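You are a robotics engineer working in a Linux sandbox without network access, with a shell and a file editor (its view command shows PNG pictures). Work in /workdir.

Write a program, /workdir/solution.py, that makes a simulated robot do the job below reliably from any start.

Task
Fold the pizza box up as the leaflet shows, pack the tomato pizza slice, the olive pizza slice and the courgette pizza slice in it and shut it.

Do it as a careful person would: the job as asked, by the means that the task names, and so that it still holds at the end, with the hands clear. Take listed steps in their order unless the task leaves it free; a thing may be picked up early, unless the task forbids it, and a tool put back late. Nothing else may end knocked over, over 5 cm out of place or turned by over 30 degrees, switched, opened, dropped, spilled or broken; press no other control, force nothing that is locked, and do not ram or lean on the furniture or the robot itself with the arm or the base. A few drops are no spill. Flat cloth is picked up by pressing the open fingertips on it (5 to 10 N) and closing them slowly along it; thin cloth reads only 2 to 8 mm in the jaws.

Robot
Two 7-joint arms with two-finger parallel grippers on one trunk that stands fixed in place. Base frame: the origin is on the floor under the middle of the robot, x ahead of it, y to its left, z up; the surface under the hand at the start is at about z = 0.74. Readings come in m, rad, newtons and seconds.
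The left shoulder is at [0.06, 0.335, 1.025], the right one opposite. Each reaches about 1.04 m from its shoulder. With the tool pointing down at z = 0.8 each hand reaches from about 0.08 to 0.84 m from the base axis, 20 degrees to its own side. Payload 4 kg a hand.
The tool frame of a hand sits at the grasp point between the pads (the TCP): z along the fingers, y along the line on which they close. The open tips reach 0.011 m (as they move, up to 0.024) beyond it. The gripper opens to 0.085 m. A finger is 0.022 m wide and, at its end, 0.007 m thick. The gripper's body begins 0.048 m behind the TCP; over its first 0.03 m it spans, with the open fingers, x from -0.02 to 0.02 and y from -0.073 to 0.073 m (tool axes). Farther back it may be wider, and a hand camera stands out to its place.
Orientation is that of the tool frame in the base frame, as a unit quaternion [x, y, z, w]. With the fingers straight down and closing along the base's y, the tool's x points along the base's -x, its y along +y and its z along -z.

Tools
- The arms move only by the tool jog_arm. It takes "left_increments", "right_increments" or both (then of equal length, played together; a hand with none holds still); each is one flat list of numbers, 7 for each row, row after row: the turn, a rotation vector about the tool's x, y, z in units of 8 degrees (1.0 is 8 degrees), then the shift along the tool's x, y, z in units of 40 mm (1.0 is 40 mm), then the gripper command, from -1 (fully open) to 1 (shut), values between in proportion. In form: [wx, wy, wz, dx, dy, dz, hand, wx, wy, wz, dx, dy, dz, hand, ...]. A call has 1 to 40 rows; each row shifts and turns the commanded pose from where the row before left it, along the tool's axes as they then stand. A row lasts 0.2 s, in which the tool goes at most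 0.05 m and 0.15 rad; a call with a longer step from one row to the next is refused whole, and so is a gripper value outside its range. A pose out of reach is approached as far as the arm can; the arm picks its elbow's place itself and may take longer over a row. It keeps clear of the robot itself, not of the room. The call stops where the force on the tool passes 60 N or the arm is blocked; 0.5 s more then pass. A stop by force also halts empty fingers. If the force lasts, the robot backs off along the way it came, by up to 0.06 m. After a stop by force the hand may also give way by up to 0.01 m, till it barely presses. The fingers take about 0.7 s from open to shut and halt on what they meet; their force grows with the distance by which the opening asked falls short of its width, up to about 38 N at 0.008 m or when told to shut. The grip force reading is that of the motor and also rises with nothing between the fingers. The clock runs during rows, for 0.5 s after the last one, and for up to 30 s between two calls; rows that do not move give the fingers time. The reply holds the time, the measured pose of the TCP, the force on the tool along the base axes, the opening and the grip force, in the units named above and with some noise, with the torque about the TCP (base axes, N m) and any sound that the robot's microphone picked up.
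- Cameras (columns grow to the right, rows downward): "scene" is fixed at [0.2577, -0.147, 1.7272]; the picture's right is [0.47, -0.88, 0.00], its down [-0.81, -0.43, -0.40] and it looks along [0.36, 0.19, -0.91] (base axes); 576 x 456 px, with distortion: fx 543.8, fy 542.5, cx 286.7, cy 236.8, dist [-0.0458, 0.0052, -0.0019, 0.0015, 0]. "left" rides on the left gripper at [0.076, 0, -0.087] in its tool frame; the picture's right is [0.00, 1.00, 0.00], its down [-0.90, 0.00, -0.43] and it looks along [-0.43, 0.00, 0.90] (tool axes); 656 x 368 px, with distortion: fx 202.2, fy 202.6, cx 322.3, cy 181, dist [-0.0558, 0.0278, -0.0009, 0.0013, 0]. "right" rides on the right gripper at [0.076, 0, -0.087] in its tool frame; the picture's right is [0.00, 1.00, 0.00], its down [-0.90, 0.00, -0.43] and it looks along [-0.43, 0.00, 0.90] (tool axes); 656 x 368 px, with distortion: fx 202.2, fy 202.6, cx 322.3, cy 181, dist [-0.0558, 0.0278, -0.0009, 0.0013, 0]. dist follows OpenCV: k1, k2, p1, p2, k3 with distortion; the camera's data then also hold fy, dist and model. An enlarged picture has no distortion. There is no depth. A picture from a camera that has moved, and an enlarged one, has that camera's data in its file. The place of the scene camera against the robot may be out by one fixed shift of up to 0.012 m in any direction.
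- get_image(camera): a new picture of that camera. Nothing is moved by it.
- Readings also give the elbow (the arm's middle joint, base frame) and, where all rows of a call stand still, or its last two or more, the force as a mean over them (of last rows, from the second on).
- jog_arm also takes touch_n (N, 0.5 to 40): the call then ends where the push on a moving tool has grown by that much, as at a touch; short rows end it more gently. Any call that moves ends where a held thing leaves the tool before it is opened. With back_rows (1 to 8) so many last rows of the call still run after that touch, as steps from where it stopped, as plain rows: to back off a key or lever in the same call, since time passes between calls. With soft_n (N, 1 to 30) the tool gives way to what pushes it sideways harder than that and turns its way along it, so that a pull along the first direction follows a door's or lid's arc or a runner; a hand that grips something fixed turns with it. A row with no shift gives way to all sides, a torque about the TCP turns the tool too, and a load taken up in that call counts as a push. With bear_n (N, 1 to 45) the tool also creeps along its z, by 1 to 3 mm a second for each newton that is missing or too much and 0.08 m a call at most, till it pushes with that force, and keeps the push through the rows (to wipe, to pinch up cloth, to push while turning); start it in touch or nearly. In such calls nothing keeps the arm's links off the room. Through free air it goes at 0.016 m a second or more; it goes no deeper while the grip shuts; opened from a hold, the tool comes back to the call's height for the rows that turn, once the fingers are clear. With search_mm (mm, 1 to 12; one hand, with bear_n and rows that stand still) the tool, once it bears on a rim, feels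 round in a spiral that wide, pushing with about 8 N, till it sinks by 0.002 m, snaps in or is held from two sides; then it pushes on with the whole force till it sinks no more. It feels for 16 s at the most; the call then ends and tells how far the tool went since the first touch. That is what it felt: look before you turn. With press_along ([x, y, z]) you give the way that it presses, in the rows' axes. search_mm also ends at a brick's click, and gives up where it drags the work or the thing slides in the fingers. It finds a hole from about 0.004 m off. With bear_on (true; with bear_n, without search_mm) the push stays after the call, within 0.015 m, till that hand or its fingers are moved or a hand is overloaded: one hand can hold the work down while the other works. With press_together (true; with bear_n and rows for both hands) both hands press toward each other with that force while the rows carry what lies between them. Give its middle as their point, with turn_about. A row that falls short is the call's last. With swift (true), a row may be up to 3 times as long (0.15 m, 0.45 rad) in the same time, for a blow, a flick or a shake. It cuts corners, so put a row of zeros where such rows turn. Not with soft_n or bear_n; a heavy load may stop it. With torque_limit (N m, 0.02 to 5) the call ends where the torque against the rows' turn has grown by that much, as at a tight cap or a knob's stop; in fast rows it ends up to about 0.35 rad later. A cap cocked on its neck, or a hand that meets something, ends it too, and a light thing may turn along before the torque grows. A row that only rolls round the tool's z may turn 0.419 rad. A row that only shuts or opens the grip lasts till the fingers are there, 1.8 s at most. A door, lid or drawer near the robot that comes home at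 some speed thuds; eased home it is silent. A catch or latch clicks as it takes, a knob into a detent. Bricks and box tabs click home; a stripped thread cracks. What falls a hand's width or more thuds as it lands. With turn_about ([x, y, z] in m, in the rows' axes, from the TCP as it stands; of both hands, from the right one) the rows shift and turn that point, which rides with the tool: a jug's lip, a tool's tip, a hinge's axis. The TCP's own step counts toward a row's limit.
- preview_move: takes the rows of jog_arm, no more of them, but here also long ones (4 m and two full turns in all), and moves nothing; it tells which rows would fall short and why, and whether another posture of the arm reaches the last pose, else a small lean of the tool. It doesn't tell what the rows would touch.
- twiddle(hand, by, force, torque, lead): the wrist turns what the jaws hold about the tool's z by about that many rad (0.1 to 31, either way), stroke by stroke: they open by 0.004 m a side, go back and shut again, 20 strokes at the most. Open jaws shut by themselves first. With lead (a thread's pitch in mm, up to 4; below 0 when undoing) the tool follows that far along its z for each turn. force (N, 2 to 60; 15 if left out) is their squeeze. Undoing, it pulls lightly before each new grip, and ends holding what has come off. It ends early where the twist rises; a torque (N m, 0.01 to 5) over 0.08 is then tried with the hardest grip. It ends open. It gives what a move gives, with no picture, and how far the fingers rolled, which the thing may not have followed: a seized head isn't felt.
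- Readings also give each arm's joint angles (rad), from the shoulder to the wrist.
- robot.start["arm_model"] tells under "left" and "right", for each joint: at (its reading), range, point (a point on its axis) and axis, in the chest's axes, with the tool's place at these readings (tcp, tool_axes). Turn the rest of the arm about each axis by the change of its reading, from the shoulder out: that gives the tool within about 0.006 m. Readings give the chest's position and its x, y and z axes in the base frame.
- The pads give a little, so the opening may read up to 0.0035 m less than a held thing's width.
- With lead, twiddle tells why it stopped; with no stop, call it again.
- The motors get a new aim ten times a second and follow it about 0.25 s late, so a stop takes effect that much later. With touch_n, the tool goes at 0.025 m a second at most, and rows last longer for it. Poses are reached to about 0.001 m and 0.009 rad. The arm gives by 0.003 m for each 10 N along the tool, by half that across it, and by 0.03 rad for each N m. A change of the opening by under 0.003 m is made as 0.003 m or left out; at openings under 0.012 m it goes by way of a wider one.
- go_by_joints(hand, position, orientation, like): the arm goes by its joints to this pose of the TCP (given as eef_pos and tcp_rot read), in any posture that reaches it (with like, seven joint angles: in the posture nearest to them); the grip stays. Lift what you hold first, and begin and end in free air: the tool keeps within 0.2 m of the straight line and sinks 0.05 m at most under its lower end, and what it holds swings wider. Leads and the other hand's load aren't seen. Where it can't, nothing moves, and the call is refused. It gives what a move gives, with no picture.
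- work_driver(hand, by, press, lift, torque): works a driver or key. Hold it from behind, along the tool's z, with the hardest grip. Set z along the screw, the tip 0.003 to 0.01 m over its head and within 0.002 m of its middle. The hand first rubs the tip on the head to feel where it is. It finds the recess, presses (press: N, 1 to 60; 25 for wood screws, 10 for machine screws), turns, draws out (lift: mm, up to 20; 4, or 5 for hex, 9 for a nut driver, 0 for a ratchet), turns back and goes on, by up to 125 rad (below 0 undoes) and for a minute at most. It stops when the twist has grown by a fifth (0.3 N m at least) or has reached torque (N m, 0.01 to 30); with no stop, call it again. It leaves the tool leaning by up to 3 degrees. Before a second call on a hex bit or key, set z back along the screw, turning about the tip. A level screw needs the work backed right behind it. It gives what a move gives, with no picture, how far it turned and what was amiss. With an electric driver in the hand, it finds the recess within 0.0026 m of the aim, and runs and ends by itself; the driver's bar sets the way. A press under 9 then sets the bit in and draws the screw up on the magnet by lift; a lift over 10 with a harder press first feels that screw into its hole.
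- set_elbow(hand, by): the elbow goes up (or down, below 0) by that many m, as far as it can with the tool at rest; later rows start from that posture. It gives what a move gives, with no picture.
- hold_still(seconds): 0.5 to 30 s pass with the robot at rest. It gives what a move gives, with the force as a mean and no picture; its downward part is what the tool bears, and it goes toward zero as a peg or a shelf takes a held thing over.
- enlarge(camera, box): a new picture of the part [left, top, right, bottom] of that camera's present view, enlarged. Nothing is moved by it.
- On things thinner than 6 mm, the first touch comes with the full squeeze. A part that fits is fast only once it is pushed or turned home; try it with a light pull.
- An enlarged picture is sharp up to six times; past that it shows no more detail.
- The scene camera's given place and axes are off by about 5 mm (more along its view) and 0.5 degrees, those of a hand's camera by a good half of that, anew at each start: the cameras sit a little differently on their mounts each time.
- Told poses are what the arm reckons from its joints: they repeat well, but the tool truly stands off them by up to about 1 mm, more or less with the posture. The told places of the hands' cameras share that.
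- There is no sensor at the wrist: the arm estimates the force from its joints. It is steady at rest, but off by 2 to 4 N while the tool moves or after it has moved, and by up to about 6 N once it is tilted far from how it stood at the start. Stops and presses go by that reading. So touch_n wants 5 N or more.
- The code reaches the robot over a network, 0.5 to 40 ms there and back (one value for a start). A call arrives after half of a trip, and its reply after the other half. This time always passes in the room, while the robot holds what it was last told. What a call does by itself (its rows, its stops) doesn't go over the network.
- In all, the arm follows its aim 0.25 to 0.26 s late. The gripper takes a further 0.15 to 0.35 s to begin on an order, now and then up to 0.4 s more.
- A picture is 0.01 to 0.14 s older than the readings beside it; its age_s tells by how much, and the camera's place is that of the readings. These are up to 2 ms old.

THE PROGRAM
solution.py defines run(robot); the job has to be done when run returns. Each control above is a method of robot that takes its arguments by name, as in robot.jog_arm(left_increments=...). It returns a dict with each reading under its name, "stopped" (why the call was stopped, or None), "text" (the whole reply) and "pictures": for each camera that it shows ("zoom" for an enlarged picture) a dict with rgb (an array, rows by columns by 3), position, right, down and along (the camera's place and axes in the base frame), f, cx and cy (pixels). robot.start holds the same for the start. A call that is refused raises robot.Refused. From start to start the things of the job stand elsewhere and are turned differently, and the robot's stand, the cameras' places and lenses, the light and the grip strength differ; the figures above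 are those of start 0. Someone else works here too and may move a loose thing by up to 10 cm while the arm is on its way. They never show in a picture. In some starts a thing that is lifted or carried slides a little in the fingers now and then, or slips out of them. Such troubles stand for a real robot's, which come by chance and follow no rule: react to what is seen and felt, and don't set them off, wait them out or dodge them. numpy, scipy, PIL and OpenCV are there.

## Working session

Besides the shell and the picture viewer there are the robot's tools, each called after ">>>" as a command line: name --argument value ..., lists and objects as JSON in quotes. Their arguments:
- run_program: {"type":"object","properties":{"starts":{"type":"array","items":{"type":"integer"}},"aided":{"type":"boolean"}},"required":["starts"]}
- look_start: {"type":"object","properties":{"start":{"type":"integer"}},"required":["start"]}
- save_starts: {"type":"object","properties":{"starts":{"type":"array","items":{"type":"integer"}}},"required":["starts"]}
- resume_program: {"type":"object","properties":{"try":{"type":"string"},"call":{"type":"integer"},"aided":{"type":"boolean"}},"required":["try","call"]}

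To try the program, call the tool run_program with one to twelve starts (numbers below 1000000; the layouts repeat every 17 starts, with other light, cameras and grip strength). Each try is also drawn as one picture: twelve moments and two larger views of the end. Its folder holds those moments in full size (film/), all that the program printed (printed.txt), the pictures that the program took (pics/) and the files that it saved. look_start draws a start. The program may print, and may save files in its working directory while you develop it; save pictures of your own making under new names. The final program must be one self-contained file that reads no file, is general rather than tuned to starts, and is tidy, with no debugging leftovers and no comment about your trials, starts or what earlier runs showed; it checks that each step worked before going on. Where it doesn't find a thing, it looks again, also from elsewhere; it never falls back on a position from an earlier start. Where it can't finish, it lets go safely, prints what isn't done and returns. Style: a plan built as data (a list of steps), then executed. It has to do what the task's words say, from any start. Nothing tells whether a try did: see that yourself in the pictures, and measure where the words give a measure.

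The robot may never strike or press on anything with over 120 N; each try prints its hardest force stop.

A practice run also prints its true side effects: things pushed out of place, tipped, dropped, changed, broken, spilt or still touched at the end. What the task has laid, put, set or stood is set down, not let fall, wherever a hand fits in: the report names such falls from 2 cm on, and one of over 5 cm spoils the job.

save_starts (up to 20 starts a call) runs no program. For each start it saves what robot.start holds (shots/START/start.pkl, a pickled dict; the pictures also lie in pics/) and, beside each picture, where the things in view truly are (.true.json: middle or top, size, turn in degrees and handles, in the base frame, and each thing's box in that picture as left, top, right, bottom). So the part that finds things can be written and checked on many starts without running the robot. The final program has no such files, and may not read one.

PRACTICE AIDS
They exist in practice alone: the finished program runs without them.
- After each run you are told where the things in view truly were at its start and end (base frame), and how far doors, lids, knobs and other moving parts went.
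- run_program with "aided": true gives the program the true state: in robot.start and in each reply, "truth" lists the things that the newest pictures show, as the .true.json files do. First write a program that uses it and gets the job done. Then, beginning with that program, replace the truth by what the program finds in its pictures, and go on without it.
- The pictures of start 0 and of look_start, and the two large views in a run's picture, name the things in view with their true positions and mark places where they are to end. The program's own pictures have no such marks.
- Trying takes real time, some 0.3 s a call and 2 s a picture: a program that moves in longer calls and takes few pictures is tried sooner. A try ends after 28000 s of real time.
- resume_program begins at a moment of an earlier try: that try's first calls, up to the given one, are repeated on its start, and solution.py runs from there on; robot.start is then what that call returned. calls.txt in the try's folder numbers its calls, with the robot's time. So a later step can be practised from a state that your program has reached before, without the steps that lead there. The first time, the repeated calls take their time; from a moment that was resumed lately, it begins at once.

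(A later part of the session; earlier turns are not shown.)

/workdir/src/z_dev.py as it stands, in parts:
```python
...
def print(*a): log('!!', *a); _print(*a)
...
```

View /tmp/a.png

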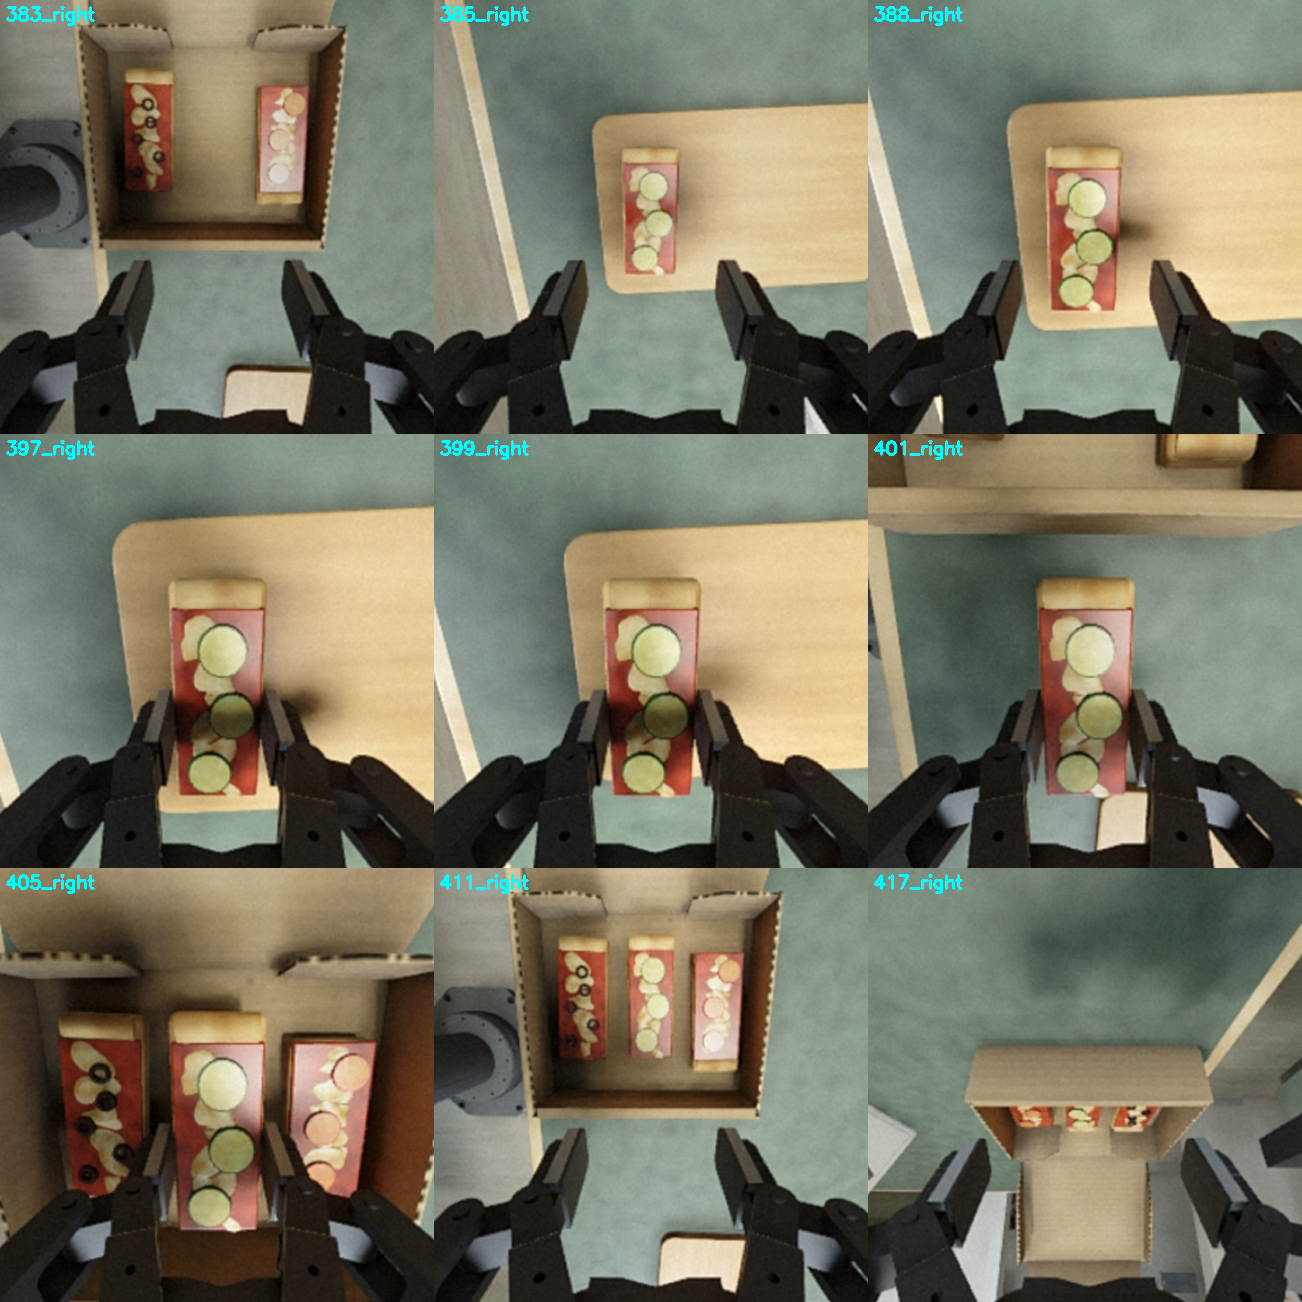

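```bash
cd /workdir; cat src/b_rig.py | sed -n '95,330p'
```

```text
    """A way to hold the box down. With a `gap`, the fingers come open and shut on the card before they press."""
    hand: str
    touch: Pose
    force: float
    gap: float = 0.0


class Hold(NamedTuple):
    """The pin that is in place, with its hand's aim and give in the base frame."""
    pin: Pin
    aim: Pose
    give: np.ndarray


class Rig:
    """Moves the hands through poses that are given in the box frame."""

    MOST_GIVE = 28.0  # a hand that lags its aim by much more counts as blocked
    FREE_AIR = 80.0  # the height from which a hand is well clear of the box's walls

    def __init__(self, robot, box):
        self.robot, self.box, self.reading = robot, box, robot.start
        self.arms = {hand: Arm(robot.start, hand) for hand in HANDS}
        self.aim = {hand: self.sensed(hand) for hand in HANDS}
        self.hold = None
        self.clicks = 0

    def to_world(self, pose):
        return Pose(self.box.to_world(pose.tcp), self.box.axes @ pose.rot, pose.gap)

    def from_world(self, pose):
        return Pose(self.box.from_world(pose.tcp), self.box.axes.T @ pose.rot, pose.gap)

    def sensed(self, hand):
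        """The measured pose in the base frame."""
        return Pose(np.array(self.reading[f'{hand}_eef_pos']) * 1000,
                    Rotation.from_quat(self.reading[f'{hand}_tcp_rot']).as_matrix(),
                    float(np.clip(self.reading[f'{hand}_opening'] * 1000, 0, FULL_GAP)))

    def pose(self, hand):
        return self.from_world(self.sensed(hand))

    def aimed(self, hand):
        return self.from_world(self.aim[hand])

    def lag(self, hand):
        """How far the hand is pushed off its aim."""
        return self.pose(hand).tcp - self.aimed(hand).tcp

    def squeeze(self, hand):
        return self.reading[f'{hand}_finger_force']

    def felt_slip(self):
        """Whether the last move was stopped because a held thing seemed to leave the fingers."""
        return 'left the tool' in str(self.reading['stopped'])

    def joints(self, hand):
        return np.array(self.reading[f'{hand}_joint angles'])

    def give(self, hand):
        return self.box.axes.T @ self.arms[hand].give(self.joints(hand)) @ self.box.axes

    def lean_for(self, hand, point):
        """The lean toward its shoulder that a hand needs to reach a point with some travel to spare."""
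        distance = np.linalg.norm((self.box.to_world(point) - self.arms[hand].shoulder)[:2])
        return float(np.degrees(np.arcsin(np.clip((distance - 700) / HAND_LENGTH, 0, 0.5))))

    def resting_within_reach(self, hand, point, rot):
        """The shut fingertips rest on a point, leaned further toward the shoulder if the arm needs that."""
        wrist = point - rot[:, 2] * HAND_LENGTH
        inward = unit((self.box.from_world(self.arms[hand].shoulder) - wrist) * (1, 1, 0))
        return resting_on(point, turn(np.cross(Z, inward), self.lean_for(hand, wrist)) @ rot)

    def call(self, control, **arguments):
        """Tells whether the robot has accepted a call."""
        try:
            self.reading = getattr(self.robot, control)(**arguments)
        except self.robot.Refused:
            return False
        self.clicks += str(self.reading.get('heard')).count('click')
        if self.reading['stopped']:
            self.resync()
            raise Halt(f'the arm stopped: {self.reading["stopped"]}')
        return True

    def resync(self):
        """After a stop, the robot aims at where its hands are."""
        self.aim = {hand: self.sensed(hand).opened(self.aim[hand].gap) for hand in HANDS}
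        self.hold = None

    def offset(self, hand, pose):
        """The shift (base frame) and the turn (tool frame, rad) from a hand's aim to a pose."""
        aim = self.aim[hand]
        return pose.tcp - aim.tcp, Rotation.from_matrix(aim.rot.T @ pose.rot).as_rotvec()

    def rows(self, hand, pose, count):
        shift, spin = (part / count for part in self.offset(hand, pose))
        rot, rows = self.aim[hand].rot, []
        for _ in range(count):
            rows.append([*np.degrees(spin) / 8, *rot.T @ shift / 40, 1 - 2 * pose.gap / FULL_GAP])
            rot = rot @ cv2.Rodrigues(spin)[0]
        self.aim[hand] = pose
        return rows

    def play(self, ways, step=35, swing=0.14, brace=None, **options):
        """Moves each hand through its list of poses, in step with the other.

        A row goes at most `step` and turns at most `swing` (rad). With `brace`, the holding hand
        gets ready, as the move goes on, to bear that sideways force without creeping.
        """
        rows = {hand: [] for hand in ways}
        for index in range(max(map(len, ways.values()))):
            poses = {hand: self.to_world(way[min(index, len(way) - 1)]) for hand, way in ways.items()}
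            sizes = [np.linalg.norm(self.offset(hand, pose), axis=1) / (step, swing) for hand, pose in poses.items()]
            count = max(1, int(np.ceil(np.max(sizes))))
            for hand, pose in poses.items():
                rows[hand] += self.rows(hand, pose, count)
        total = len(next(iter(rows.values())))
        if brace is not None:
            pin, aim, give = self.hold
            rows[pin.hand] = self.rows(pin.hand, aim.moved(-give @ self.box.axes @ brace), total)
        for way in rows.values():
            way.append([0] * 6 + way[-1][6:])
        for first in range(0, total + 1, 40):
            increments = {f'{hand}_increments': np.ravel(way[first:first + 40]).tolist() for hand, way in rows.items()}
            if not self.call('jog_arm', **increments, **options):
                self.resync()
                raise Halt('the move was refused')
        for hand in ways:
            if np.linalg.norm(self.lag(hand)) > 8 and np.linalg.norm(self.reading[f'{hand}_ft_force']) < 4:
                self.aim[hand] = self.sensed(hand).opened(self.aim[hand].gap)
                raise Halt(f'the {hand} arm fell short')

    def move(self, hand, *poses, **options):
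        self.play({hand: poses}, **options)

    def grip(self, hand, gap):
        self.move(hand, self.aimed(hand).opened(gap))

    def wait(self, seconds):
        self.call('hold_still', seconds=seconds)

    def within_reach(self, hand, pose):
        """A pose from which to look, drawn in toward the shoulder if the arm would have to stretch for it."""
        out = (pose.tcp - self.box.from_world(self.arms[hand].shoulder)) * (1, 1, 0)
        return pose.moved(-out * max(0, 1 - 660 / np.linalg.norm(out)))

    def posture(self, hand, poses):
        return self.arms[hand].posture([self.to_world(pose) for pose in poses])

    def approach(self, hand, pose, *later):
        """Goes through free air to a pose, in a posture that also suits the later poses.

        A move by the joints can sag on its way. Such a one begins and ends that much higher.
        """
        _, joints = self.posture(hand, (pose, *later))
        if joints is None:
            raise Halt(f'the work is out of the {hand} arm\'s reach')
        lift = max(self.FREE_AIR - self.arms[hand].lowest(self.joints(hand), joints), 0)
        if lift:
            self.move(hand, self.aimed(hand).raised(lift))
        if not self.go(hand, pose.raised(lift), joints):
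            self.detour(hand, pose.raised(lift), joints)
        if np.linalg.norm(self.aimed(hand).tcp - pose.tcp) + abs(self.aim[hand].gap - pose.gap) > 1:
            self.move(hand, pose)

    def go(self, hand, pose, joints):
        """Moves a hand by its joints. Tells whether the robot has found a way."""
        goal = self.to_world(pose)
        found = self.call('go_by_joints', hand=hand, position=list(goal.tcp / 1000),
                          orientation=list(Rotation.from_matrix(goal.rot).as_quat()), like=list(joints))
        if found:
            self.aim[hand] = goal.opened(self.aim[hand].gap)
        return found

    def detour(self, hand, pose, joints):
        """Goes by the joints in two halves, which sag less, and with a wider berth round the other hand."""
        berth = np.array([0, 60 if hand == 'left' else -60, 25])
        halfway = (self.joints(hand) + joints) / 2
        middle = self.from_world(Pose(*self.arms[hand].forward(halfway)[:2]))
        sag = max(min(self.pose(hand).tcp[2], pose.tcp[2]) - middle.tcp[2], 0)
        self.go(hand, middle.raised(sag).moved(berth), halfway)
        if not self.go(hand, pose.moved(berth), joints):
            raise Halt(f'the {hand} arm finds no way')
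        self.move(hand, pose.opened(self.aim[hand].gap))

    def pressed(self, hand, pose, force):
        """The aim at which a hand that touches at a pose presses straight down with a force."""
        sink = self.give(hand)[:, 2]
        return pose.moved(-sink * min(force, self.MOST_GIVE / np.linalg.norm(sink)))

    def pin(self, pin):
        """Pins the box down, from a pose above the spot."""
        hand, touch, force, gap = pin
        self.move(hand, touch.opened(gap).raised(12), touch.opened(gap).raised(1))
        if gap:
            self.move(hand, touch.raised(1))
        self.move(hand, self.pressed(hand, touch, force), step=6)
        self.hold = Hold(pin, self.aim[hand], self.box.axes @ self.give(hand) @ self.box.axes.T)

    def holds(self, pin):
        """Whether a pin is in place: its hand is at its spot on the box and bears on it."""
        return (self.hold is not None and self.hold.pin is pin and self.lag(pin.hand)[2] > 3
                and np.linalg.norm(self.pose(pin.hand).tcp - pin.touch.tcp) < 20)

    def unpin(self):
        pin, self.hold = self.hold.pin, None
        self.lift_off(pin.hand, 100, pin.gap)

    def lift_off(self, hand, height, gap=0.0):
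        """Eases a pressing hand's force off where it stands, opens it to a gap, then lifts it."""
        rest = self.aimed(hand)._replace(tcp=self.pose(hand).tcp)
        if gap:
            self.move(hand, rest, step=8)
            self.grip(hand, gap)
        self.move(hand, rest.opened(gap).raised(4), step=8)
        self.move(hand, rest.opened(gap).raised(height))

    def let_go(self):
        """Draws both hands back along their fingers and up, clear of everything on the table."""
        for hand in HANDS:
            for _ in range(2):
                pose = self.pose(hand)._replace(gap=self.aim[hand].gap)
                if pose.tip[2] >= 95:
                    break
                try:
                    if self.squeeze(hand) > 0.6:
                        pose = pose.opened(min(self.sensed(hand).gap + 14, FULL_GAP))
                        self.move(hand, pose)
                    back = pose.backed(min((110 - pose.tip[2]) / -pose.rot[2, 2], 200))
                    self.move(hand, back, step=20)
                except Halt:
                    continue
        self.hold = None
```

```bash
cd /workdir; python3 - <<'EOF'
import glob,re
for d in sorted(glob.glob('runs/082_*')+glob.glob('runs/073_*')):
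    L=[l.split() for l in open(d+'/calls.txt') if l[0].isdigit()]
    t=[float(l[1]) for l in L]; k=[l[3] for l in L]; o=[]
    for i in range(2,len(L)-5):
        if k[i]=='jog_arm' and k[i+1:i+6]==['hold_still']*5: o.append(f'{t[i-1]-t[i-2]:.1f}/{t[i]-t[i-1]:.1f}')
    print(d[5:],*o)
EOF
for d in runs/068_* runs/070_* runs/063_* runs/081_*; do echo -n "${d:5} "; grep -A5 "squeeze_g.* R" $d/log.txt | grep -o "[0-9]*s squeeze_g:[0-9]* \(hold \)\?R.*\|feels.*" | grep -o " o[0-9.]*/[0-9.]*" | tr -d '\n' ; echo; done | cut -c1-260; cat dev/g3.py
```

```text
073_start2030 2.7/1.3 2.0/1.5 1.9/1.3
073_start2031 1.9/1.7 1.9/1.5 1.9/1.5
073_start2032 1.9/1.5 1.9/1.3 1.9/1.3
073_start2033
073_start2034 2.0/1.3 2.0/2.2 2.0/1.3
073_start2035 1.9/1.8 2.0/1.3 1.9/2.1
073_start2036 2.0/1.5 1.9/1.6 1.9/1.5
073_start2037 2.0/1.5 1.9/1.6 2.0/2.0
073_start2038 1.9/1.5 1.9/1.3 2.0/1.3
073_start2039 1.9/1.6 1.9/1.3 1.9/1.3
073_start2040 1.9/2.0 1.9/1.4 1.9/1.5
073_start2041 1.9/2.1 1.9/2.3 2.0/1.3
082_start2042 1.9/1.5 1.9/1.8 1.9/1.9
082_start2043 1.9/1.4 1.9/1.3 2.0/1.3
082_start2044 1.9/2.5 1.9/2.0 1.9/1.4
082_start2045 1.9/2.4 1.9/1.3 1.9/1.4
082_start2046 1.9/2.0 2.0/1.5 1.9/2.5
082_start2047 1.9/2.0 2.0/1.3 1.9/2.1
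082_start2048 2.0/1.3 1.9/1.5 2.0/1.3
082_start2049 2.0/1.5 2.0/1.3 2.0/1.5
082_start2050 1.9/1.4 2.0/1.3 1.9/2.0
082_start2051 1.9/1.5 1.9/1.9 1.9/1.5
082_start2052 2.0/1.9 1.9/1.3 2.0/2.0
082_start2053 2.0/2.0 1.9/1.3 1.9/1.3
068_start2006  o38.0/2.1 o38.0/1.6 o38.0/2.3 o38.0/1.5 o38.0/2.1 o38.0/1.8 o38.4/1.7 o38.4/1.5 o38.4/1.2 o38.4/1.9 o38.4/1.6 o38.4/1.4 o38.7/1.6 o38.7/0.6 o38.7/1.2 o38.7/1.3 o38.7/0.9 o38.7/1.5
068_start2007  o39.1/1.1 o39.1/0.8 o39.1/1.3 o39.1/1.0 o39.1/1.1 o38.0/1.7 o38.0/1.5 o38.0/1.1 o38.0/1.2 o38.0/1.1 o38.0/1.2 o37.6/1.9 o37.6/2.1 o37.6/1.8 o37.6/1.9 o38.0/1.2 o37.6/1.4
068_start2008  o39.1/1.4 o39.1/1.6 o39.1/1.8 o39.1/1.8 o39.1/1.8 o39.1/1.4 o38.9/2.4 o38.9/2.1 o38.9/2.0 o38.9/1.6 o38.9/1.4 o38.9/1.4 o39.1/1.7 o38.9/1.4 o38.9/1.8 o38.9/1.2 o38.9/1.2 o38.9/1.9
068_start2009  o37.9/2.3 o37.9/1.7 o37.9/1.8 o37.9/2.0 o37.9/2.2 o37.9/2.1 o38.4/2.2 o38.4/1.6 o38.4/2.5 o38.4/2.1 o38.4/1.9 o38.4/2.1 o38.4/0.6 o38.4/1.1 o38.9/1.0 o38.4/0.7 o38.4/1.3 o38.9/0.6
068_start2010  o38.1/1.6 o38.1/1.2 o38.1/1.7 o38.1/1.7 o38.1/1.4 o38.1/1.8 o39.2/1.3 o39.2/1.2 o39.2/1.4 o39.2/0.9 o39.2/1.0 o39.2/0.9 o38.9/1.0 o38.9/0.9 o38.9/1.6 o38.9/1.5 o38.9/1.9 o38.9/0.9
068_start2011  o38.5/0.6 o38.5/0.9 o38.5/0.8 o38.5/1.0 o38.5/0.7 o38.5/0.8 o38.8/1.2 o38.8/1.6 o38.8/1.4 o38.8/1.5 o38.8/1.7 o38.8/1.5 o38.8/1.6 o38.8/1.9 o38.8/1.5 o38.8/1.6 o38.8/1.6 o38.8/1.2
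068_start2012  o38.7/1.2 o38.7/2.0 o38.7/2.3 o38.7/1.6 o38.7/1.4 o38.7/1.8 o39.2/1.5 o39.2/1.9 o39.2/1.2 o39.2/1.5 o39.2/1.1 o39.2/1.8 o38.1/2.1 o38.1/2.1 o38.1/2.9 o38.1/2.0 o38.1/1.8 o38.1/2.4
068_start2013  o38.9/1.5 o38.9/1.3 o38.9/1.4 o38.9/1.1 o38.9/1.4 o38.9/1.3 o39.3/0.9 o39.3/0.9 o39.3/0.8 o38.9/0.7 o39.3/1.4 o38.9/1.5 o38.9/1.6 o38.9/1.8 o38.9/1.8 o38.9/1.8 o38.9/1.7
068_start2014  o39.1/1.6 o39.1/1.4 o39.1/1.2 o39.1/1.4 o39.1/1.7 o39.1/1.8 o39.7/1.5 o39.7/1.0 o39.7/1.5 o39.7/1.3 o39.7/1.2 o39.7/1.5 o39.1/1.8 o39.1/1.4 o39.1/1.1 o39.1/1.4 o39.1/1.4 o39.1/1.0
068_start2015  o39.2/1.2 o39.2/2.0 o39.2/1.3 o39.2/1.1 o39.2/1.6 o39.2/1.1 o38.4/1.8 o38.4/2.0 o38.4/1.6 o38.4/2.4 o38.4/1.4 o38.4/1.4 o38.1/2.2 o38.1/1.3 o38.1/1.9 o38.1/1.8 o38.1/2.1 o38.1/2.2
068_start2016  o38.9/2.0 o38.9/1.4 o38.9/2.2 o38.9/1.3 o38.9/1.7 o38.9/1.7 o39.3/1.0 o39.3/1.5 o39.3/1.4 o39.3/2.1 o39.3/1.6 o39.3/1.1 o38.3/1.9 o38.3/1.9 o38.3/1.8 o38.3/1.6 o38.3/2.1 o38.3/1.8
068_start2017  o37.6/2.5 o37.6/2.4 o37.6/1.7 o37.6/2.3 o37.6/2.1 o37.6/2.2 o38.7/1.5 o38.7/1.2 o38.7/1.3 o38.7/1.4 o38.7/1.7 o38.7/1.3 o37.2/2.5 o37.2/2.8 o37.2/2.2 o37.2/2.4 o37.2/2.2 o37.2/2.3
070_start2018  o38.4/1.6 o38.4/2.4 o38.4/1.8 o38.4/1.8 o38.4/1.9 o38.4/1.6 o39.0/1.6 o39.0/1.7 o39.0/2.0 o39.0/1.5 o39.0/1.9 o39.0/0.8 o39.0/2.0 o39.0/1.3 o39.0/1.7 o39.0/1.8 o39.0/1.4 o39.0/1.9
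070_start2019  o37.2/2.9 o37.2/2.7 o37.2/2.3 o37.2/2.7 o37.2/2.8 o37.6/2.6 o38.8/2.1 o38.8/1.5 o38.8/1.5 o38.8/1.7 o38.8/2.0 o38.8/1.6 o39.2/1.6 o39.2/1.7 o39.2/1.2 o39.2/1.4 o39.2/1.3 o39.2/1.8
070_start2020  o38.4/2.0 o38.4/2.1 o38.4/1.6 o38.4/1.9 o38.4/2.0 o38.4/2.0 o38.8/1.8 o39.2/1.7 o39.2/1.6 o39.2/1.8 o39.2/1.8 o39.2/2.0 o38.8/1.9 o38.8/2.5 o38.8/2.2 o38.8/1.9 o38.8/1.8 o38.8/2.1
070_start2021  o38.7/1.2 o38.7/1.8 o38.7/1.3 o38.7/1.7 o38.7/1.8 o38.7/1.4 o38.7/1.6 o38.7/1.7 o38.7/1.4 o38.7/1.0 o38.7/1.3 o38.7/1.4 o38.7/1.5 o38.7/1.6 o38.7/1.5 o38.7/0.9 o38.7/1.2 o38.7/1.8
070_start2022  o38.0/1.8 o38.0/2.0 o38.0/1.4 o38.0/2.1 o38.0/1.8 o38.0/1.5 o38.0/1.4 o38.0/1.6 o38.0/1.9 o38.0/2.4 o38.0/1.6 o38.0/2.3 o38.0/2.0 o38.0/1.5 o38.0/2.2 o38.0/2.2 o38.0/1.6 o38.0/1.3
070_start2023  o38.5/1.2 o38.5/2.1 o38.5/1.4 o38.5/2.2 o38.5/1.7 o38.5/2.1 o38.8/1.5 o38.8/1.5 o38.8/1.8 o38.8/1.1 o38.8/1.6 o38.8/1.8 o38.1/1.8 o38.1/2.1 o38.1/2.3 o38.1/2.3 o38.1/1.6 o38.1/1.7
070_start2024  o38.8/1.3 o38.8/1.1 o38.8/1.5 o38.8/1.3 o38.8/1.0 o39.1/1.3 o39.1/0.8 o39.1/0.9 o39.1/1.0 o39.1/1.6 o39.1/0.7 o38.8/1.6 o38.8/1.4 o38.8/1.4 o38.8/1.8 o38.8/1.8 o38.8/1.6 o38.8/1.0 o38.8/1.4 o38.8/0.9 o38.8/0.8 o38.8/1.2 o38.8/1.2
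070_start2025  o37.4/3.2 o37.7/3.3 o37.7/2.8 o37.7/2.5 o37.7/2.6 o37.7/2.5 o38.9/1.5 o38.9/1.8 o38.9/1.4 o38.9/1.1 o38.9/1.9 o38.9/2.3 o37.7/2.3 o37.7/2.6 o37.7/2.5 o37.7/2.8 o37.7/2.5 o37.7/2.9
070_start2026  o38.0/1.7 o38.0/1.5 o38.0/1.9 o38.0/2.4 o38.0/2.0 o38.0/1.8 o38.0/2.0 o38.0/2.0 o38.0/1.8 o38.0/1.6 o38.0/2.1 o38.0/2.2 o38.0/2.0 o38.0/2.5 o38.0/2.5 o38.0/1.8 o38.0/2.1 o38.0/1.7
070_start2027  o38.8/1.5 o38.8/1.8 o38.8/1.1 o38.8/1.8 o38.8/2.0 o38.8/1.5 o38.8/2.1 o38.8/1.6 o38.8/1.5 o38.8/1.6 o38.8/1.7 o38.8/1.9 o38.8/2.2 o38.8/1.9 o38.8/1.2 o38.8/1.2
070_start2028  o36.4/17.3 o38.8/0.7 o38.8/0.9 o38.8/0.7 o38.8/0.6 o38.8/0.8 o39.2/1.1 o39.2/1.3 o39.2/1.5 o39.2/0.8 o39.2/1.2 o39.2/1.2 o39.2/1.1 o39.2/0.7 o39.2/1.2 o39.2/0.8 o39.2/1.1 o39.2/1.1
070_start2029  o38.4/2.1 o38.4/2.5 o38.4/1.6 o38.4/2.0 o38.4/2.1 o38.4/2.1 o38.4/1.4 o38.4/1.6 o38.4/2.0 o38.4/2.3 o38.4/2.0 o38.4/2.0 o38.7/1.9 o38.7/1.4 o38.7/1.5 o38.7/1.2 o38.7/1.4 o38.7/1.4
063_start21  o39.1/2.1 o39.1/1.5 o39.1/2.0 o39.1/0.8 o39.1/1.6 o39.1/1.7 o39.1/1.7 o39.1/1.4 o39.1/1.4 o39.1/1.5 o39.1/1.4 o39.1/1.0 o39.1/0.7 o39.7/1.9 o39.7/1.0 o39.7/1.3 o39.7/2.1 o39.7/0.9
063_start23 
063_start24  o38.9/1.8 o38.9/1.6 o38.9/1.6 o38.9/1.2 o38.9/0.7 o38.9/0.8 o37.2/2.6 o37.2/2.4 o37.2/2.6 o37.2/2.5 o37.2/2.4 o37.2/2.4 o38.9/1.4 o38.9/1.8 o38.9/0.9 o38.9/1.4 o38.9/1.7 o38.9/1.5
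063_start25  o39.2/1.0 o39.2/1.2 o39.2/0.9 o39.2/1.1 o39.2/1.1 o39.2/0.9 o38.8/1.1 o38.8/1.7 o38.8/1.5 o38.8/1.2 o38.8/1.4 o39.2/1.0 o39.2/1.0 o39.2/1.1 o39.2/1.0 o39.2/1.3
063_start27  o38.1/1.9 o38.1/2.2 o38.1/1.5 o38.1/1.7 o38.1/1.8 o38.1/1.9 o39.7/1.4 o39.7/1.3 o39.7/1.6 o39.7/1.2 o39.7/1.4 o38.9/1.5 o38.9/1.3 o38.9/0.7 o38.9/0.7 o38.9/1.2 o38.9/1.4
063_start45  o39.2/1.8 o39.2/1.4 o39.2/1.2 o39.2/1.6 o39.2/0.6 o39.2/1.2 o39.2/1.3 o39.2/0.7 o39.2/1.2 o39.2/1.6 o39.2/1.6 o39.2/1.1 o39.2/1.3 o39.2/0.9 o39.2/1.0 o39.2/0.9 o39.2/0.7 o39.2/1.1
081_start2033  o39.4/1.4 o39.4/1.1 o39.4/1.4 o39.4/1.3 o39.4/0.7 o39.4/0.9 o39.4/1.5 o38.6/2.2 o38.2/1.4 o38.2/0.9 o38.2/1.3 o38.2/1.8 o39.4/1.2 o39.4/1.5 o39.4/0.8 o39.4/1.9 o39.4/1.0 o39.4/1.6
081_start3010  o38.8/1.3 o38.8/1.3 o38.8/1.7 o38.8/2.1 o38.8/1.3 o39.2/1.3 o39.2/1.4 o39.2/1.5 o39.2/1.4 o39.2/1.1 o39.2/1.2 o39.2/1.1 o39.2/1.4 o39.2/1.1 o39.2/1.2 o39.2/1.4 o39.2/1.3
def run(robot):
    proxy = Proxy(robot); job = Job(proxy); rig = job.rig; rig.call = lambda c, **k: _call(rig, c, **k)
    rng = np.random.default_rng(int(robot.start['right_eef_pos'][0] * 1e4))
    T = dict(proxy.T); job.box.origin = np.array([550., 100, TABLE])
    def do(f, *a, **k):
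        t = rig.reading['clock']; st = ''
        try: f(*a, **k)
        except Halt: st = '!'
        r = rig.reading; return st, r['right_opening'] * 1000, r['right_finger_force'], r['clock'] - t
    def meas():
        v = np.mean([do(rig.wait, .5)[1:3] for _ in range(3)], 0); return f'{v[0]:.1f}/{v[1]:.1f}'
    P = [(60, 38), (60, 38.5), (60, 39)]
    first = int(rng.integers(len(P)))
    for i, kind in enumerate(SLOTS):
        t = T[kind + ' pizza slice']; c = job.box.from_world(np.array(t['centre']) * 1000 - 10 * Z); h = wrapped(t['yaw'] - 90, 180)
        c = c - turn(Z, t['yaw']) @ X * 6
        grip = Grip(h, (10, 0))
        try: rig.approach('right', grip.at(c, 110), grip.at(c, 10)); rig.move('right', grip.at(c, c[2] + 28), grip.at(c, c[2]))
        except Halt: continue
        wide, ask = P[(first + i) % len(P)]; o = f'{kind[:3]} {wide} {ask}:'; base = None
        for k in range(45):
            _time.sleep(rng.uniform(0, .1))
            st, op, f, dt = do(rig.grip, 'right', ask)
            if st or f > 5 or dt > 1.85 or op > ask + 2 or op < ask - 2.5: o += f' base {base} kick#{k} {op:.1f}/{f}{st}({dt:.1f})'; break
            if base is None: base = meas()
            do(rig.grip, 'right', wide)
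        else: do(rig.grip, 'right', ask); o += ' nokick'
        do(rig.wait, 1); o += ' after ' + meas()
        def rel():
            t = proxy.T[kind + ' pizza slice']; s = rig.sensed('right'); return np.r_[(np.array(t['centre']) * 1000 - s.tcp) @ s.rot, t['tilt']]
        proxy.get_image(camera='right'); r0 = rel(); o += ' carry '
        g2 = grip.turned(h * .5); c2 = c + (0, -40, 0)
        for pose, opt in ((grip.at(c, 40, ask), dict(step=10)), (g2.at(c2, 40, ask), dict(step=20, swing=.1)), (g2.at(c2, 66, ask), dict(step=25)), (grip.at(c, 66, ask), dict(step=25, swing=.1)), (grip.at(c, 36, ask), dict(step=15))):
            for _ in range(5):
                st = do(rig.move, 'right', pose, **opt)[0]; o += st or '.'
                if not st: break
        proxy.get_image(camera='right'); o += ' slid ' + _f(rel() - r0)
        for _ in range(5):
            st = do(rig.move, 'right', grip.at(c, c[2] + .5, ask), step=5, touch_n=8)[0]; o += st or '.'
            if not st: break
        do(rig.grip, 'right', 60); do(rig.move, 'right', grip.at(c, 110))
        log(o); _print(o)
```

```bash
cd /workdir; ls dev; ls runs | grep "^06[012]" | tr '\n' ' '; echo; cat dev/g1.py dev/g2.py 2>/dev/null | cut -c1-260; for d in runs/060_* runs/061_*; do echo "== $d"; cut -c1-700 $d/printed.txt | head -14; done | head -90
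```

```text
bi.py
bi2.py
bi3.py
build.py
clr.py
col.py
dd.py
e1.py
e10.py
e11.py
e12.py
e13.py
e14.py
e15.py
e16.py
e17.py
e18.py
e19.py
e2.py
e20.py
e21.py
e22.py
e23.py
e24.py
e25.py
e26.py
e27.py
e28.py
e29.py
e3.py
e30.py
e31.py
e32.py
e33.py
e34.py
e35.py
e4.py
e5.py
e6.py
e7.py
e8.py
e9.py
ev.py
fb.py
g1.py
g2.py
g3.py
gb.py
gl.py
gl2.py
gl3.py
gl4.py
gl5.py
hh.py
kin.py
l.py
lg.sh
lib0.py
m.py
mk.sh
mock.py
mockr.py
ortho.py
ortho_raw.png
ov.py
p1.py
p2.py
pert.py
pq.py
prim.py
replay.py
slice_data.pkl
sp.py
sub.py
sum.sh
v.py
vt.py
x1.py
x2.py
060_start11 060_start13 060_start14 060_start4 060_start7 060_start8 061_start13 061_start14 061_start15 061_start4 061_start7 061_start8 062_start0 062_start1 062_start11 062_start13 062_start14 062_start2 062_start3 062_start4 062_start5 062_start7 062_start8 062_start9 
def run(robot):
    proxy = Proxy(robot); job = Job(proxy); rig = job.rig; rig.call = lambda c, **k: _call(rig, c, **k)
    rng = np.random.default_rng(int(robot.start['right_eef_pos'][0] * 1e4))
    T = dict(proxy.T); job.box.origin = np.array([550., 100, TABLE])
    def g(gap):
        t = rig.reading['clock']; st = ''
        try: rig.grip('right', gap)
        except Halt: st = '!'
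        return note(t, st)
    def note(t, st):
        r = rig.reading; return f"{r['right_opening']*1000:.1f}/{r['right_finger_force']}{st}" + (f"({r['clock']-t:.1f})" if r['clock'] - t > 1.75 else '')
    def slow(gaps, dz):
        p = rig.aimed('right'); st = ''
        try: rig.move('right', *[p.opened(a).raised(dz * (i % 2)) for i, a in enumerate(gaps)], p.opened(gaps[-1]))
        except Halt: st = '!'
        return note(rig.reading['clock'], st)
    P = PROFILES
    first = int(rng.integers(len(P)))
    for i, kind in enumerate(SLOTS):
        t = T[kind + ' pizza slice']; c = job.box.from_world(np.array(t['centre']) * 1000 - 10 * Z); h = wrapped(t['yaw'] - 90, 180)
        grip = Grip(h, (10, 0)); rig.approach('right', grip.at(c, 110), grip.at(c, 10)); rig.move('right', grip.at(c, c[2] + 28), grip.at(c, c[2]))
        name = list(P)[(first + i) % len(P)]; o = []
        for k in range(N):
            _time.sleep(rng.uniform(0, .1))
            rig.move('right', grip.at(c + np.r_[rng.uniform(-1, 1, 2), 0], c[2] + rng.uniform(-.7, .7), 47 + rng.uniform(-.5, .5)))
            s = P[name](g, slow); o.append(s)
            f = rig.squeeze('right'); g(47)
            if '!' in s or f > 8 or (f < 1.2 and name != 'D'): break
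        log(kind, name, len(o), ' '.join(o[:2]), '...', ' '.join(o[-3:]))
        rig.move('right', grip.at(c, 110))
N = 25
PROFILES = dict(
    A=lambda g, slow: g(35),
    B=lambda g, slow: g(41.5) + '>' + g(38.3) + '>' + g(35),
    C=lambda g, slow: slow(np.arange(45, 34.9, -1), .3),
    E=lambda g, slow: slow(np.arange(43, 34.9, -.25), .3),
    D=lambda g, slow: g(41.5) + '>' + g(38),
)
def run(robot):
    proxy = Proxy(robot); job = Job(proxy); rig = job.rig; rig.call = lambda c, **k: _call(rig, c, **k)
    rng = np.random.default_rng(int(robot.start['right_eef_pos'][0] * 1e4))
    T = dict(proxy.T); job.box.origin = np.array([550., 100, TABLE])
    def do(f, *a, **k):
        t = rig.reading['clock']; st = ''
        try: f(*a, **k)
        except Halt: st = '!'
        r = rig.reading; return f"{r['right_opening']*1000:.1f}/{r['right_finger_force']}{st}" + (f"({r['clock']-t:.1f})" if r['clock'] - t > 1.85 else '')
    P = [(60, 38), (47, 38), (47, 39), (42, 38.5), (47, 37), (60, 39)]
    first = int(rng.integers(len(P)))
    for i, kind in enumerate(SLOTS):
        t = T[kind + ' pizza slice']; c = job.box.from_world(np.array(t['centre']) * 1000 - 10 * Z); h = wrapped(t['yaw'] - 90, 180)
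        grip = Grip(h, (10, 0)); rig.approach('right', grip.at(c, 110), grip.at(c, 10)); rig.move('right', grip.at(c, c[2] + 28), grip.at(c, c[2]))
        wide, ask = P[(first + i) % len(P)]; log(kind, wide, ask); ok = []
        for k in range(15):
            _time.sleep(rng.uniform(0, .1))
            p = grip.at(c + np.r_[rng.uniform(-1, 1, 2), 0], c[2] + rng.uniform(-.7, .7), wide)
            s0 = do(rig.move, 'right', p)
            s = [do(rig.grip, 'right', ask), do(rig.wait, 1.0), do(rig.move, 'right', p.opened(ask).raised(9), p.opened(ask).raised(9).moved((12, 0, 0)), p.opened(ask).raised(9), p.opened(ask))]
            f = rig.squeeze('right'); s.append(do(rig.grip, 'right', max(wide, 44)))
            line = ' '.join([s0] + s)
            if '!' in line or '(' in line or max(float(x.split('/')[1].strip('!').split('(')[0]) for x in s[:1]) > 5 or f < .8: log('   ', k, line)
            else: ok.append((rig.reading and float(s[2].split('/')[0]), f))
        if ok: log('    plain', len(ok), np.min(ok, 0), np.max(ok, 0), 'last', ok[-1])
        rig.move('right', grip.at(c, 110))
== runs/060_start11
== runs/060_start13
== runs/060_start14
== runs/060_start4
== runs/060_start7
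== runs/060_start8
== runs/061_start13
== runs/061_start14
== runs/061_start15
== runs/061_start4
== runs/061_start7
== runs/061_start8
```

```bash
cd /workdir; cat runs/062_*/printed.txt | cut -c1-150
```

```text
tom 60 38: base 38.9/1.5 kick#6 38.9/0.0!(2.9) after 39.1/0.8 carry ..... slid -0,0,5,0.
oli 60 38.5: base 39.2/1.5 kick#1 41.1/1.3!(2.2) after 38.9/1.7 carry ..... slid -1,0,4,2.
cou 60 39: base None kick#0 39.6/1.4(2.1) after 39.3/1.4 carry ..... slid -0,-1,0,0.
tom 60 38.5: base 38.8/1.2 kick#4 38.8/0.1!(2.0) after 39.1/0.7 carry ..... slid -0,-1,2,0.
oli 60 39: base 39.6/1.3 kick#1 38.8/0.1!(2.0) after 38.9/0.6 carry ..... slid -0,-0,2,0.
tom 60 38: base 38.9/1.2 kick#6 40.9/4.7!(2.1) after 38.3/2.0 carry ..... slid -0,0,-0,0.
oli 60 38.5: base 38.9/1.3 kick#1 35.7/13.8!(2.5) after 39.1/1.0 carry ..... slid -0,0,-1,0.
cou 60 39: base None kick#0 39.7/0.1(2.0) after 39.1/1.1 carry ..... slid 0,1,0,0.
tom 60 38: base None kick#0 35.6/0.0(2.1) after 38.0/1.0 carry !..... slid -20,-15,21,0!!!!!
oli 60 38.5: base 39.2/1.3 kick#19 38.8/0.0!(2.3) after 39.2/0.5 carry ..... slid 0,0,1,2.
cou 60 39: base 39.5/1.4 kick#5 40.0/0.0!(2.4) after 40.0/0.3 carry ..... slid -4,0,24,0.
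tom 60 39: base 38.5/1.4 kick#4 39.5/0.1!(1.9) after 39.2/0.9 carry ..... slid 0,0,0,0.
oli 60 38: base 37.4/2.3 kick#1 39.2/0.1!(1.9) after 39.2/0.3 carry ..... slid -4,-1,24,0.
cou 60 38.5: base 38.8/1.5 kick#3 39.5/1.4!(2.1) after 39.2/1.1 carry ..... slid -1,-1,0,0.
tom 60 38: base 39.1/1.8 kick#4 36.8/15.5(1.5) after 38.9/1.3 carry !..... slid 1,-0,0,0.
oli 60 38.5: base None kick#0 35.2/14.3(2.4) after 39.1/1.0 carry !..... slid -0,0,0,0.
cou 60 39: base None kick#0 39.6/1.7(2.4) after 39.6/1.0 carry ..... slid 0,-0,-0,0.
tom 60 38: base 38.7/1.3 kick#1 40.8/0.2!(2.0) after 38.4/1.7 carry ..... slid -1,1,0,0.
oli 60 38.5: base 38.4/1.6 kick#6 37.1/2.9!(2.0) after 39.0/0.6 carry ..... slid -0,1,0,0.
cou 60 39: base 39.2/1.2 kick#9 41.9/0.1!(2.0) after 39.2/1.3 carry ..... slid -0,-0,0,0.
tom 60 38.5: base 38.7/1.5 kick#2 38.4/0.1!(2.1) after 38.7/1.1 carry ..... slid 0,0,2,0.
oli 60 39: base 38.1/1.5 kick#1 39.7/1.1(1.9) after 39.7/0.9 carry ..... slid -0,-1,1,0.
cou 60 38: base None kick#0 38.7/1.8(2.0) after 38.4/1.6 carry ..... slid -1,-1,-0,0.
tom 60 38: base 38.7/1.3 kick#3 32.0/10.1!(1.9) after 38.0/0.9 carry ..... slid 1,0,0,0.
oli 60 38.5: base None kick#0 38.7/1.5(2.0) after 38.7/1.6 carry ..... slid -0,-0,0,0.
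cou 60 39: base 39.3/1.0 kick#2 39.5/0.1!(2.1) after 40.0/1.0 carry ..... slid -1,-0,4,1.
tom 60 39: base None kick#0 39.3/0.2!(2.0) after 39.5/1.1 carry ..... slid 1,-0,0,0.
oli 60 38: base 38.0/2.2 kick#38 38.5/0.0!(1.9) after 38.7/0.8 carry ..... slid -0,-1,4,0.
cou 60 38.5: base None kick#0 38.7/0.0!(2.0) after 39.1/1.1 carry ..... slid 0,1,1,0.
tom 60 39: base 38.0/1.9 kick#5 39.6/0.1!(2.2) after 39.6/0.5 carry ..... slid 0,0,0,1.
oli 60 38: base 38.3/1.9 kick#9 38.3/1.9!(2.0) after 38.3/1.7 carry ..... slid 0,-0,-0,0.
cou 60 38.5: base 38.9/1.7 kick#36 38.3/0.0!(1.9) after 38.9/1.0 carry ..... slid -0,0,1,1.
tom 60 39: base 39.7/1.1 kick#2 39.1/0.0!(2.0) after 39.1/1.1 carry ..... slid -1,-1,0,0.
oli 60 38: base None kick#0 38.7/2.3!(2.1) after 38.4/1.9 carry ..... slid -0,-0,1,0.
cou 60 38.5: base 38.7/1.9 kick#1 38.7/1.6!(2.1) after 38.7/1.9 carry ..... slid 1,0,0,0.
```

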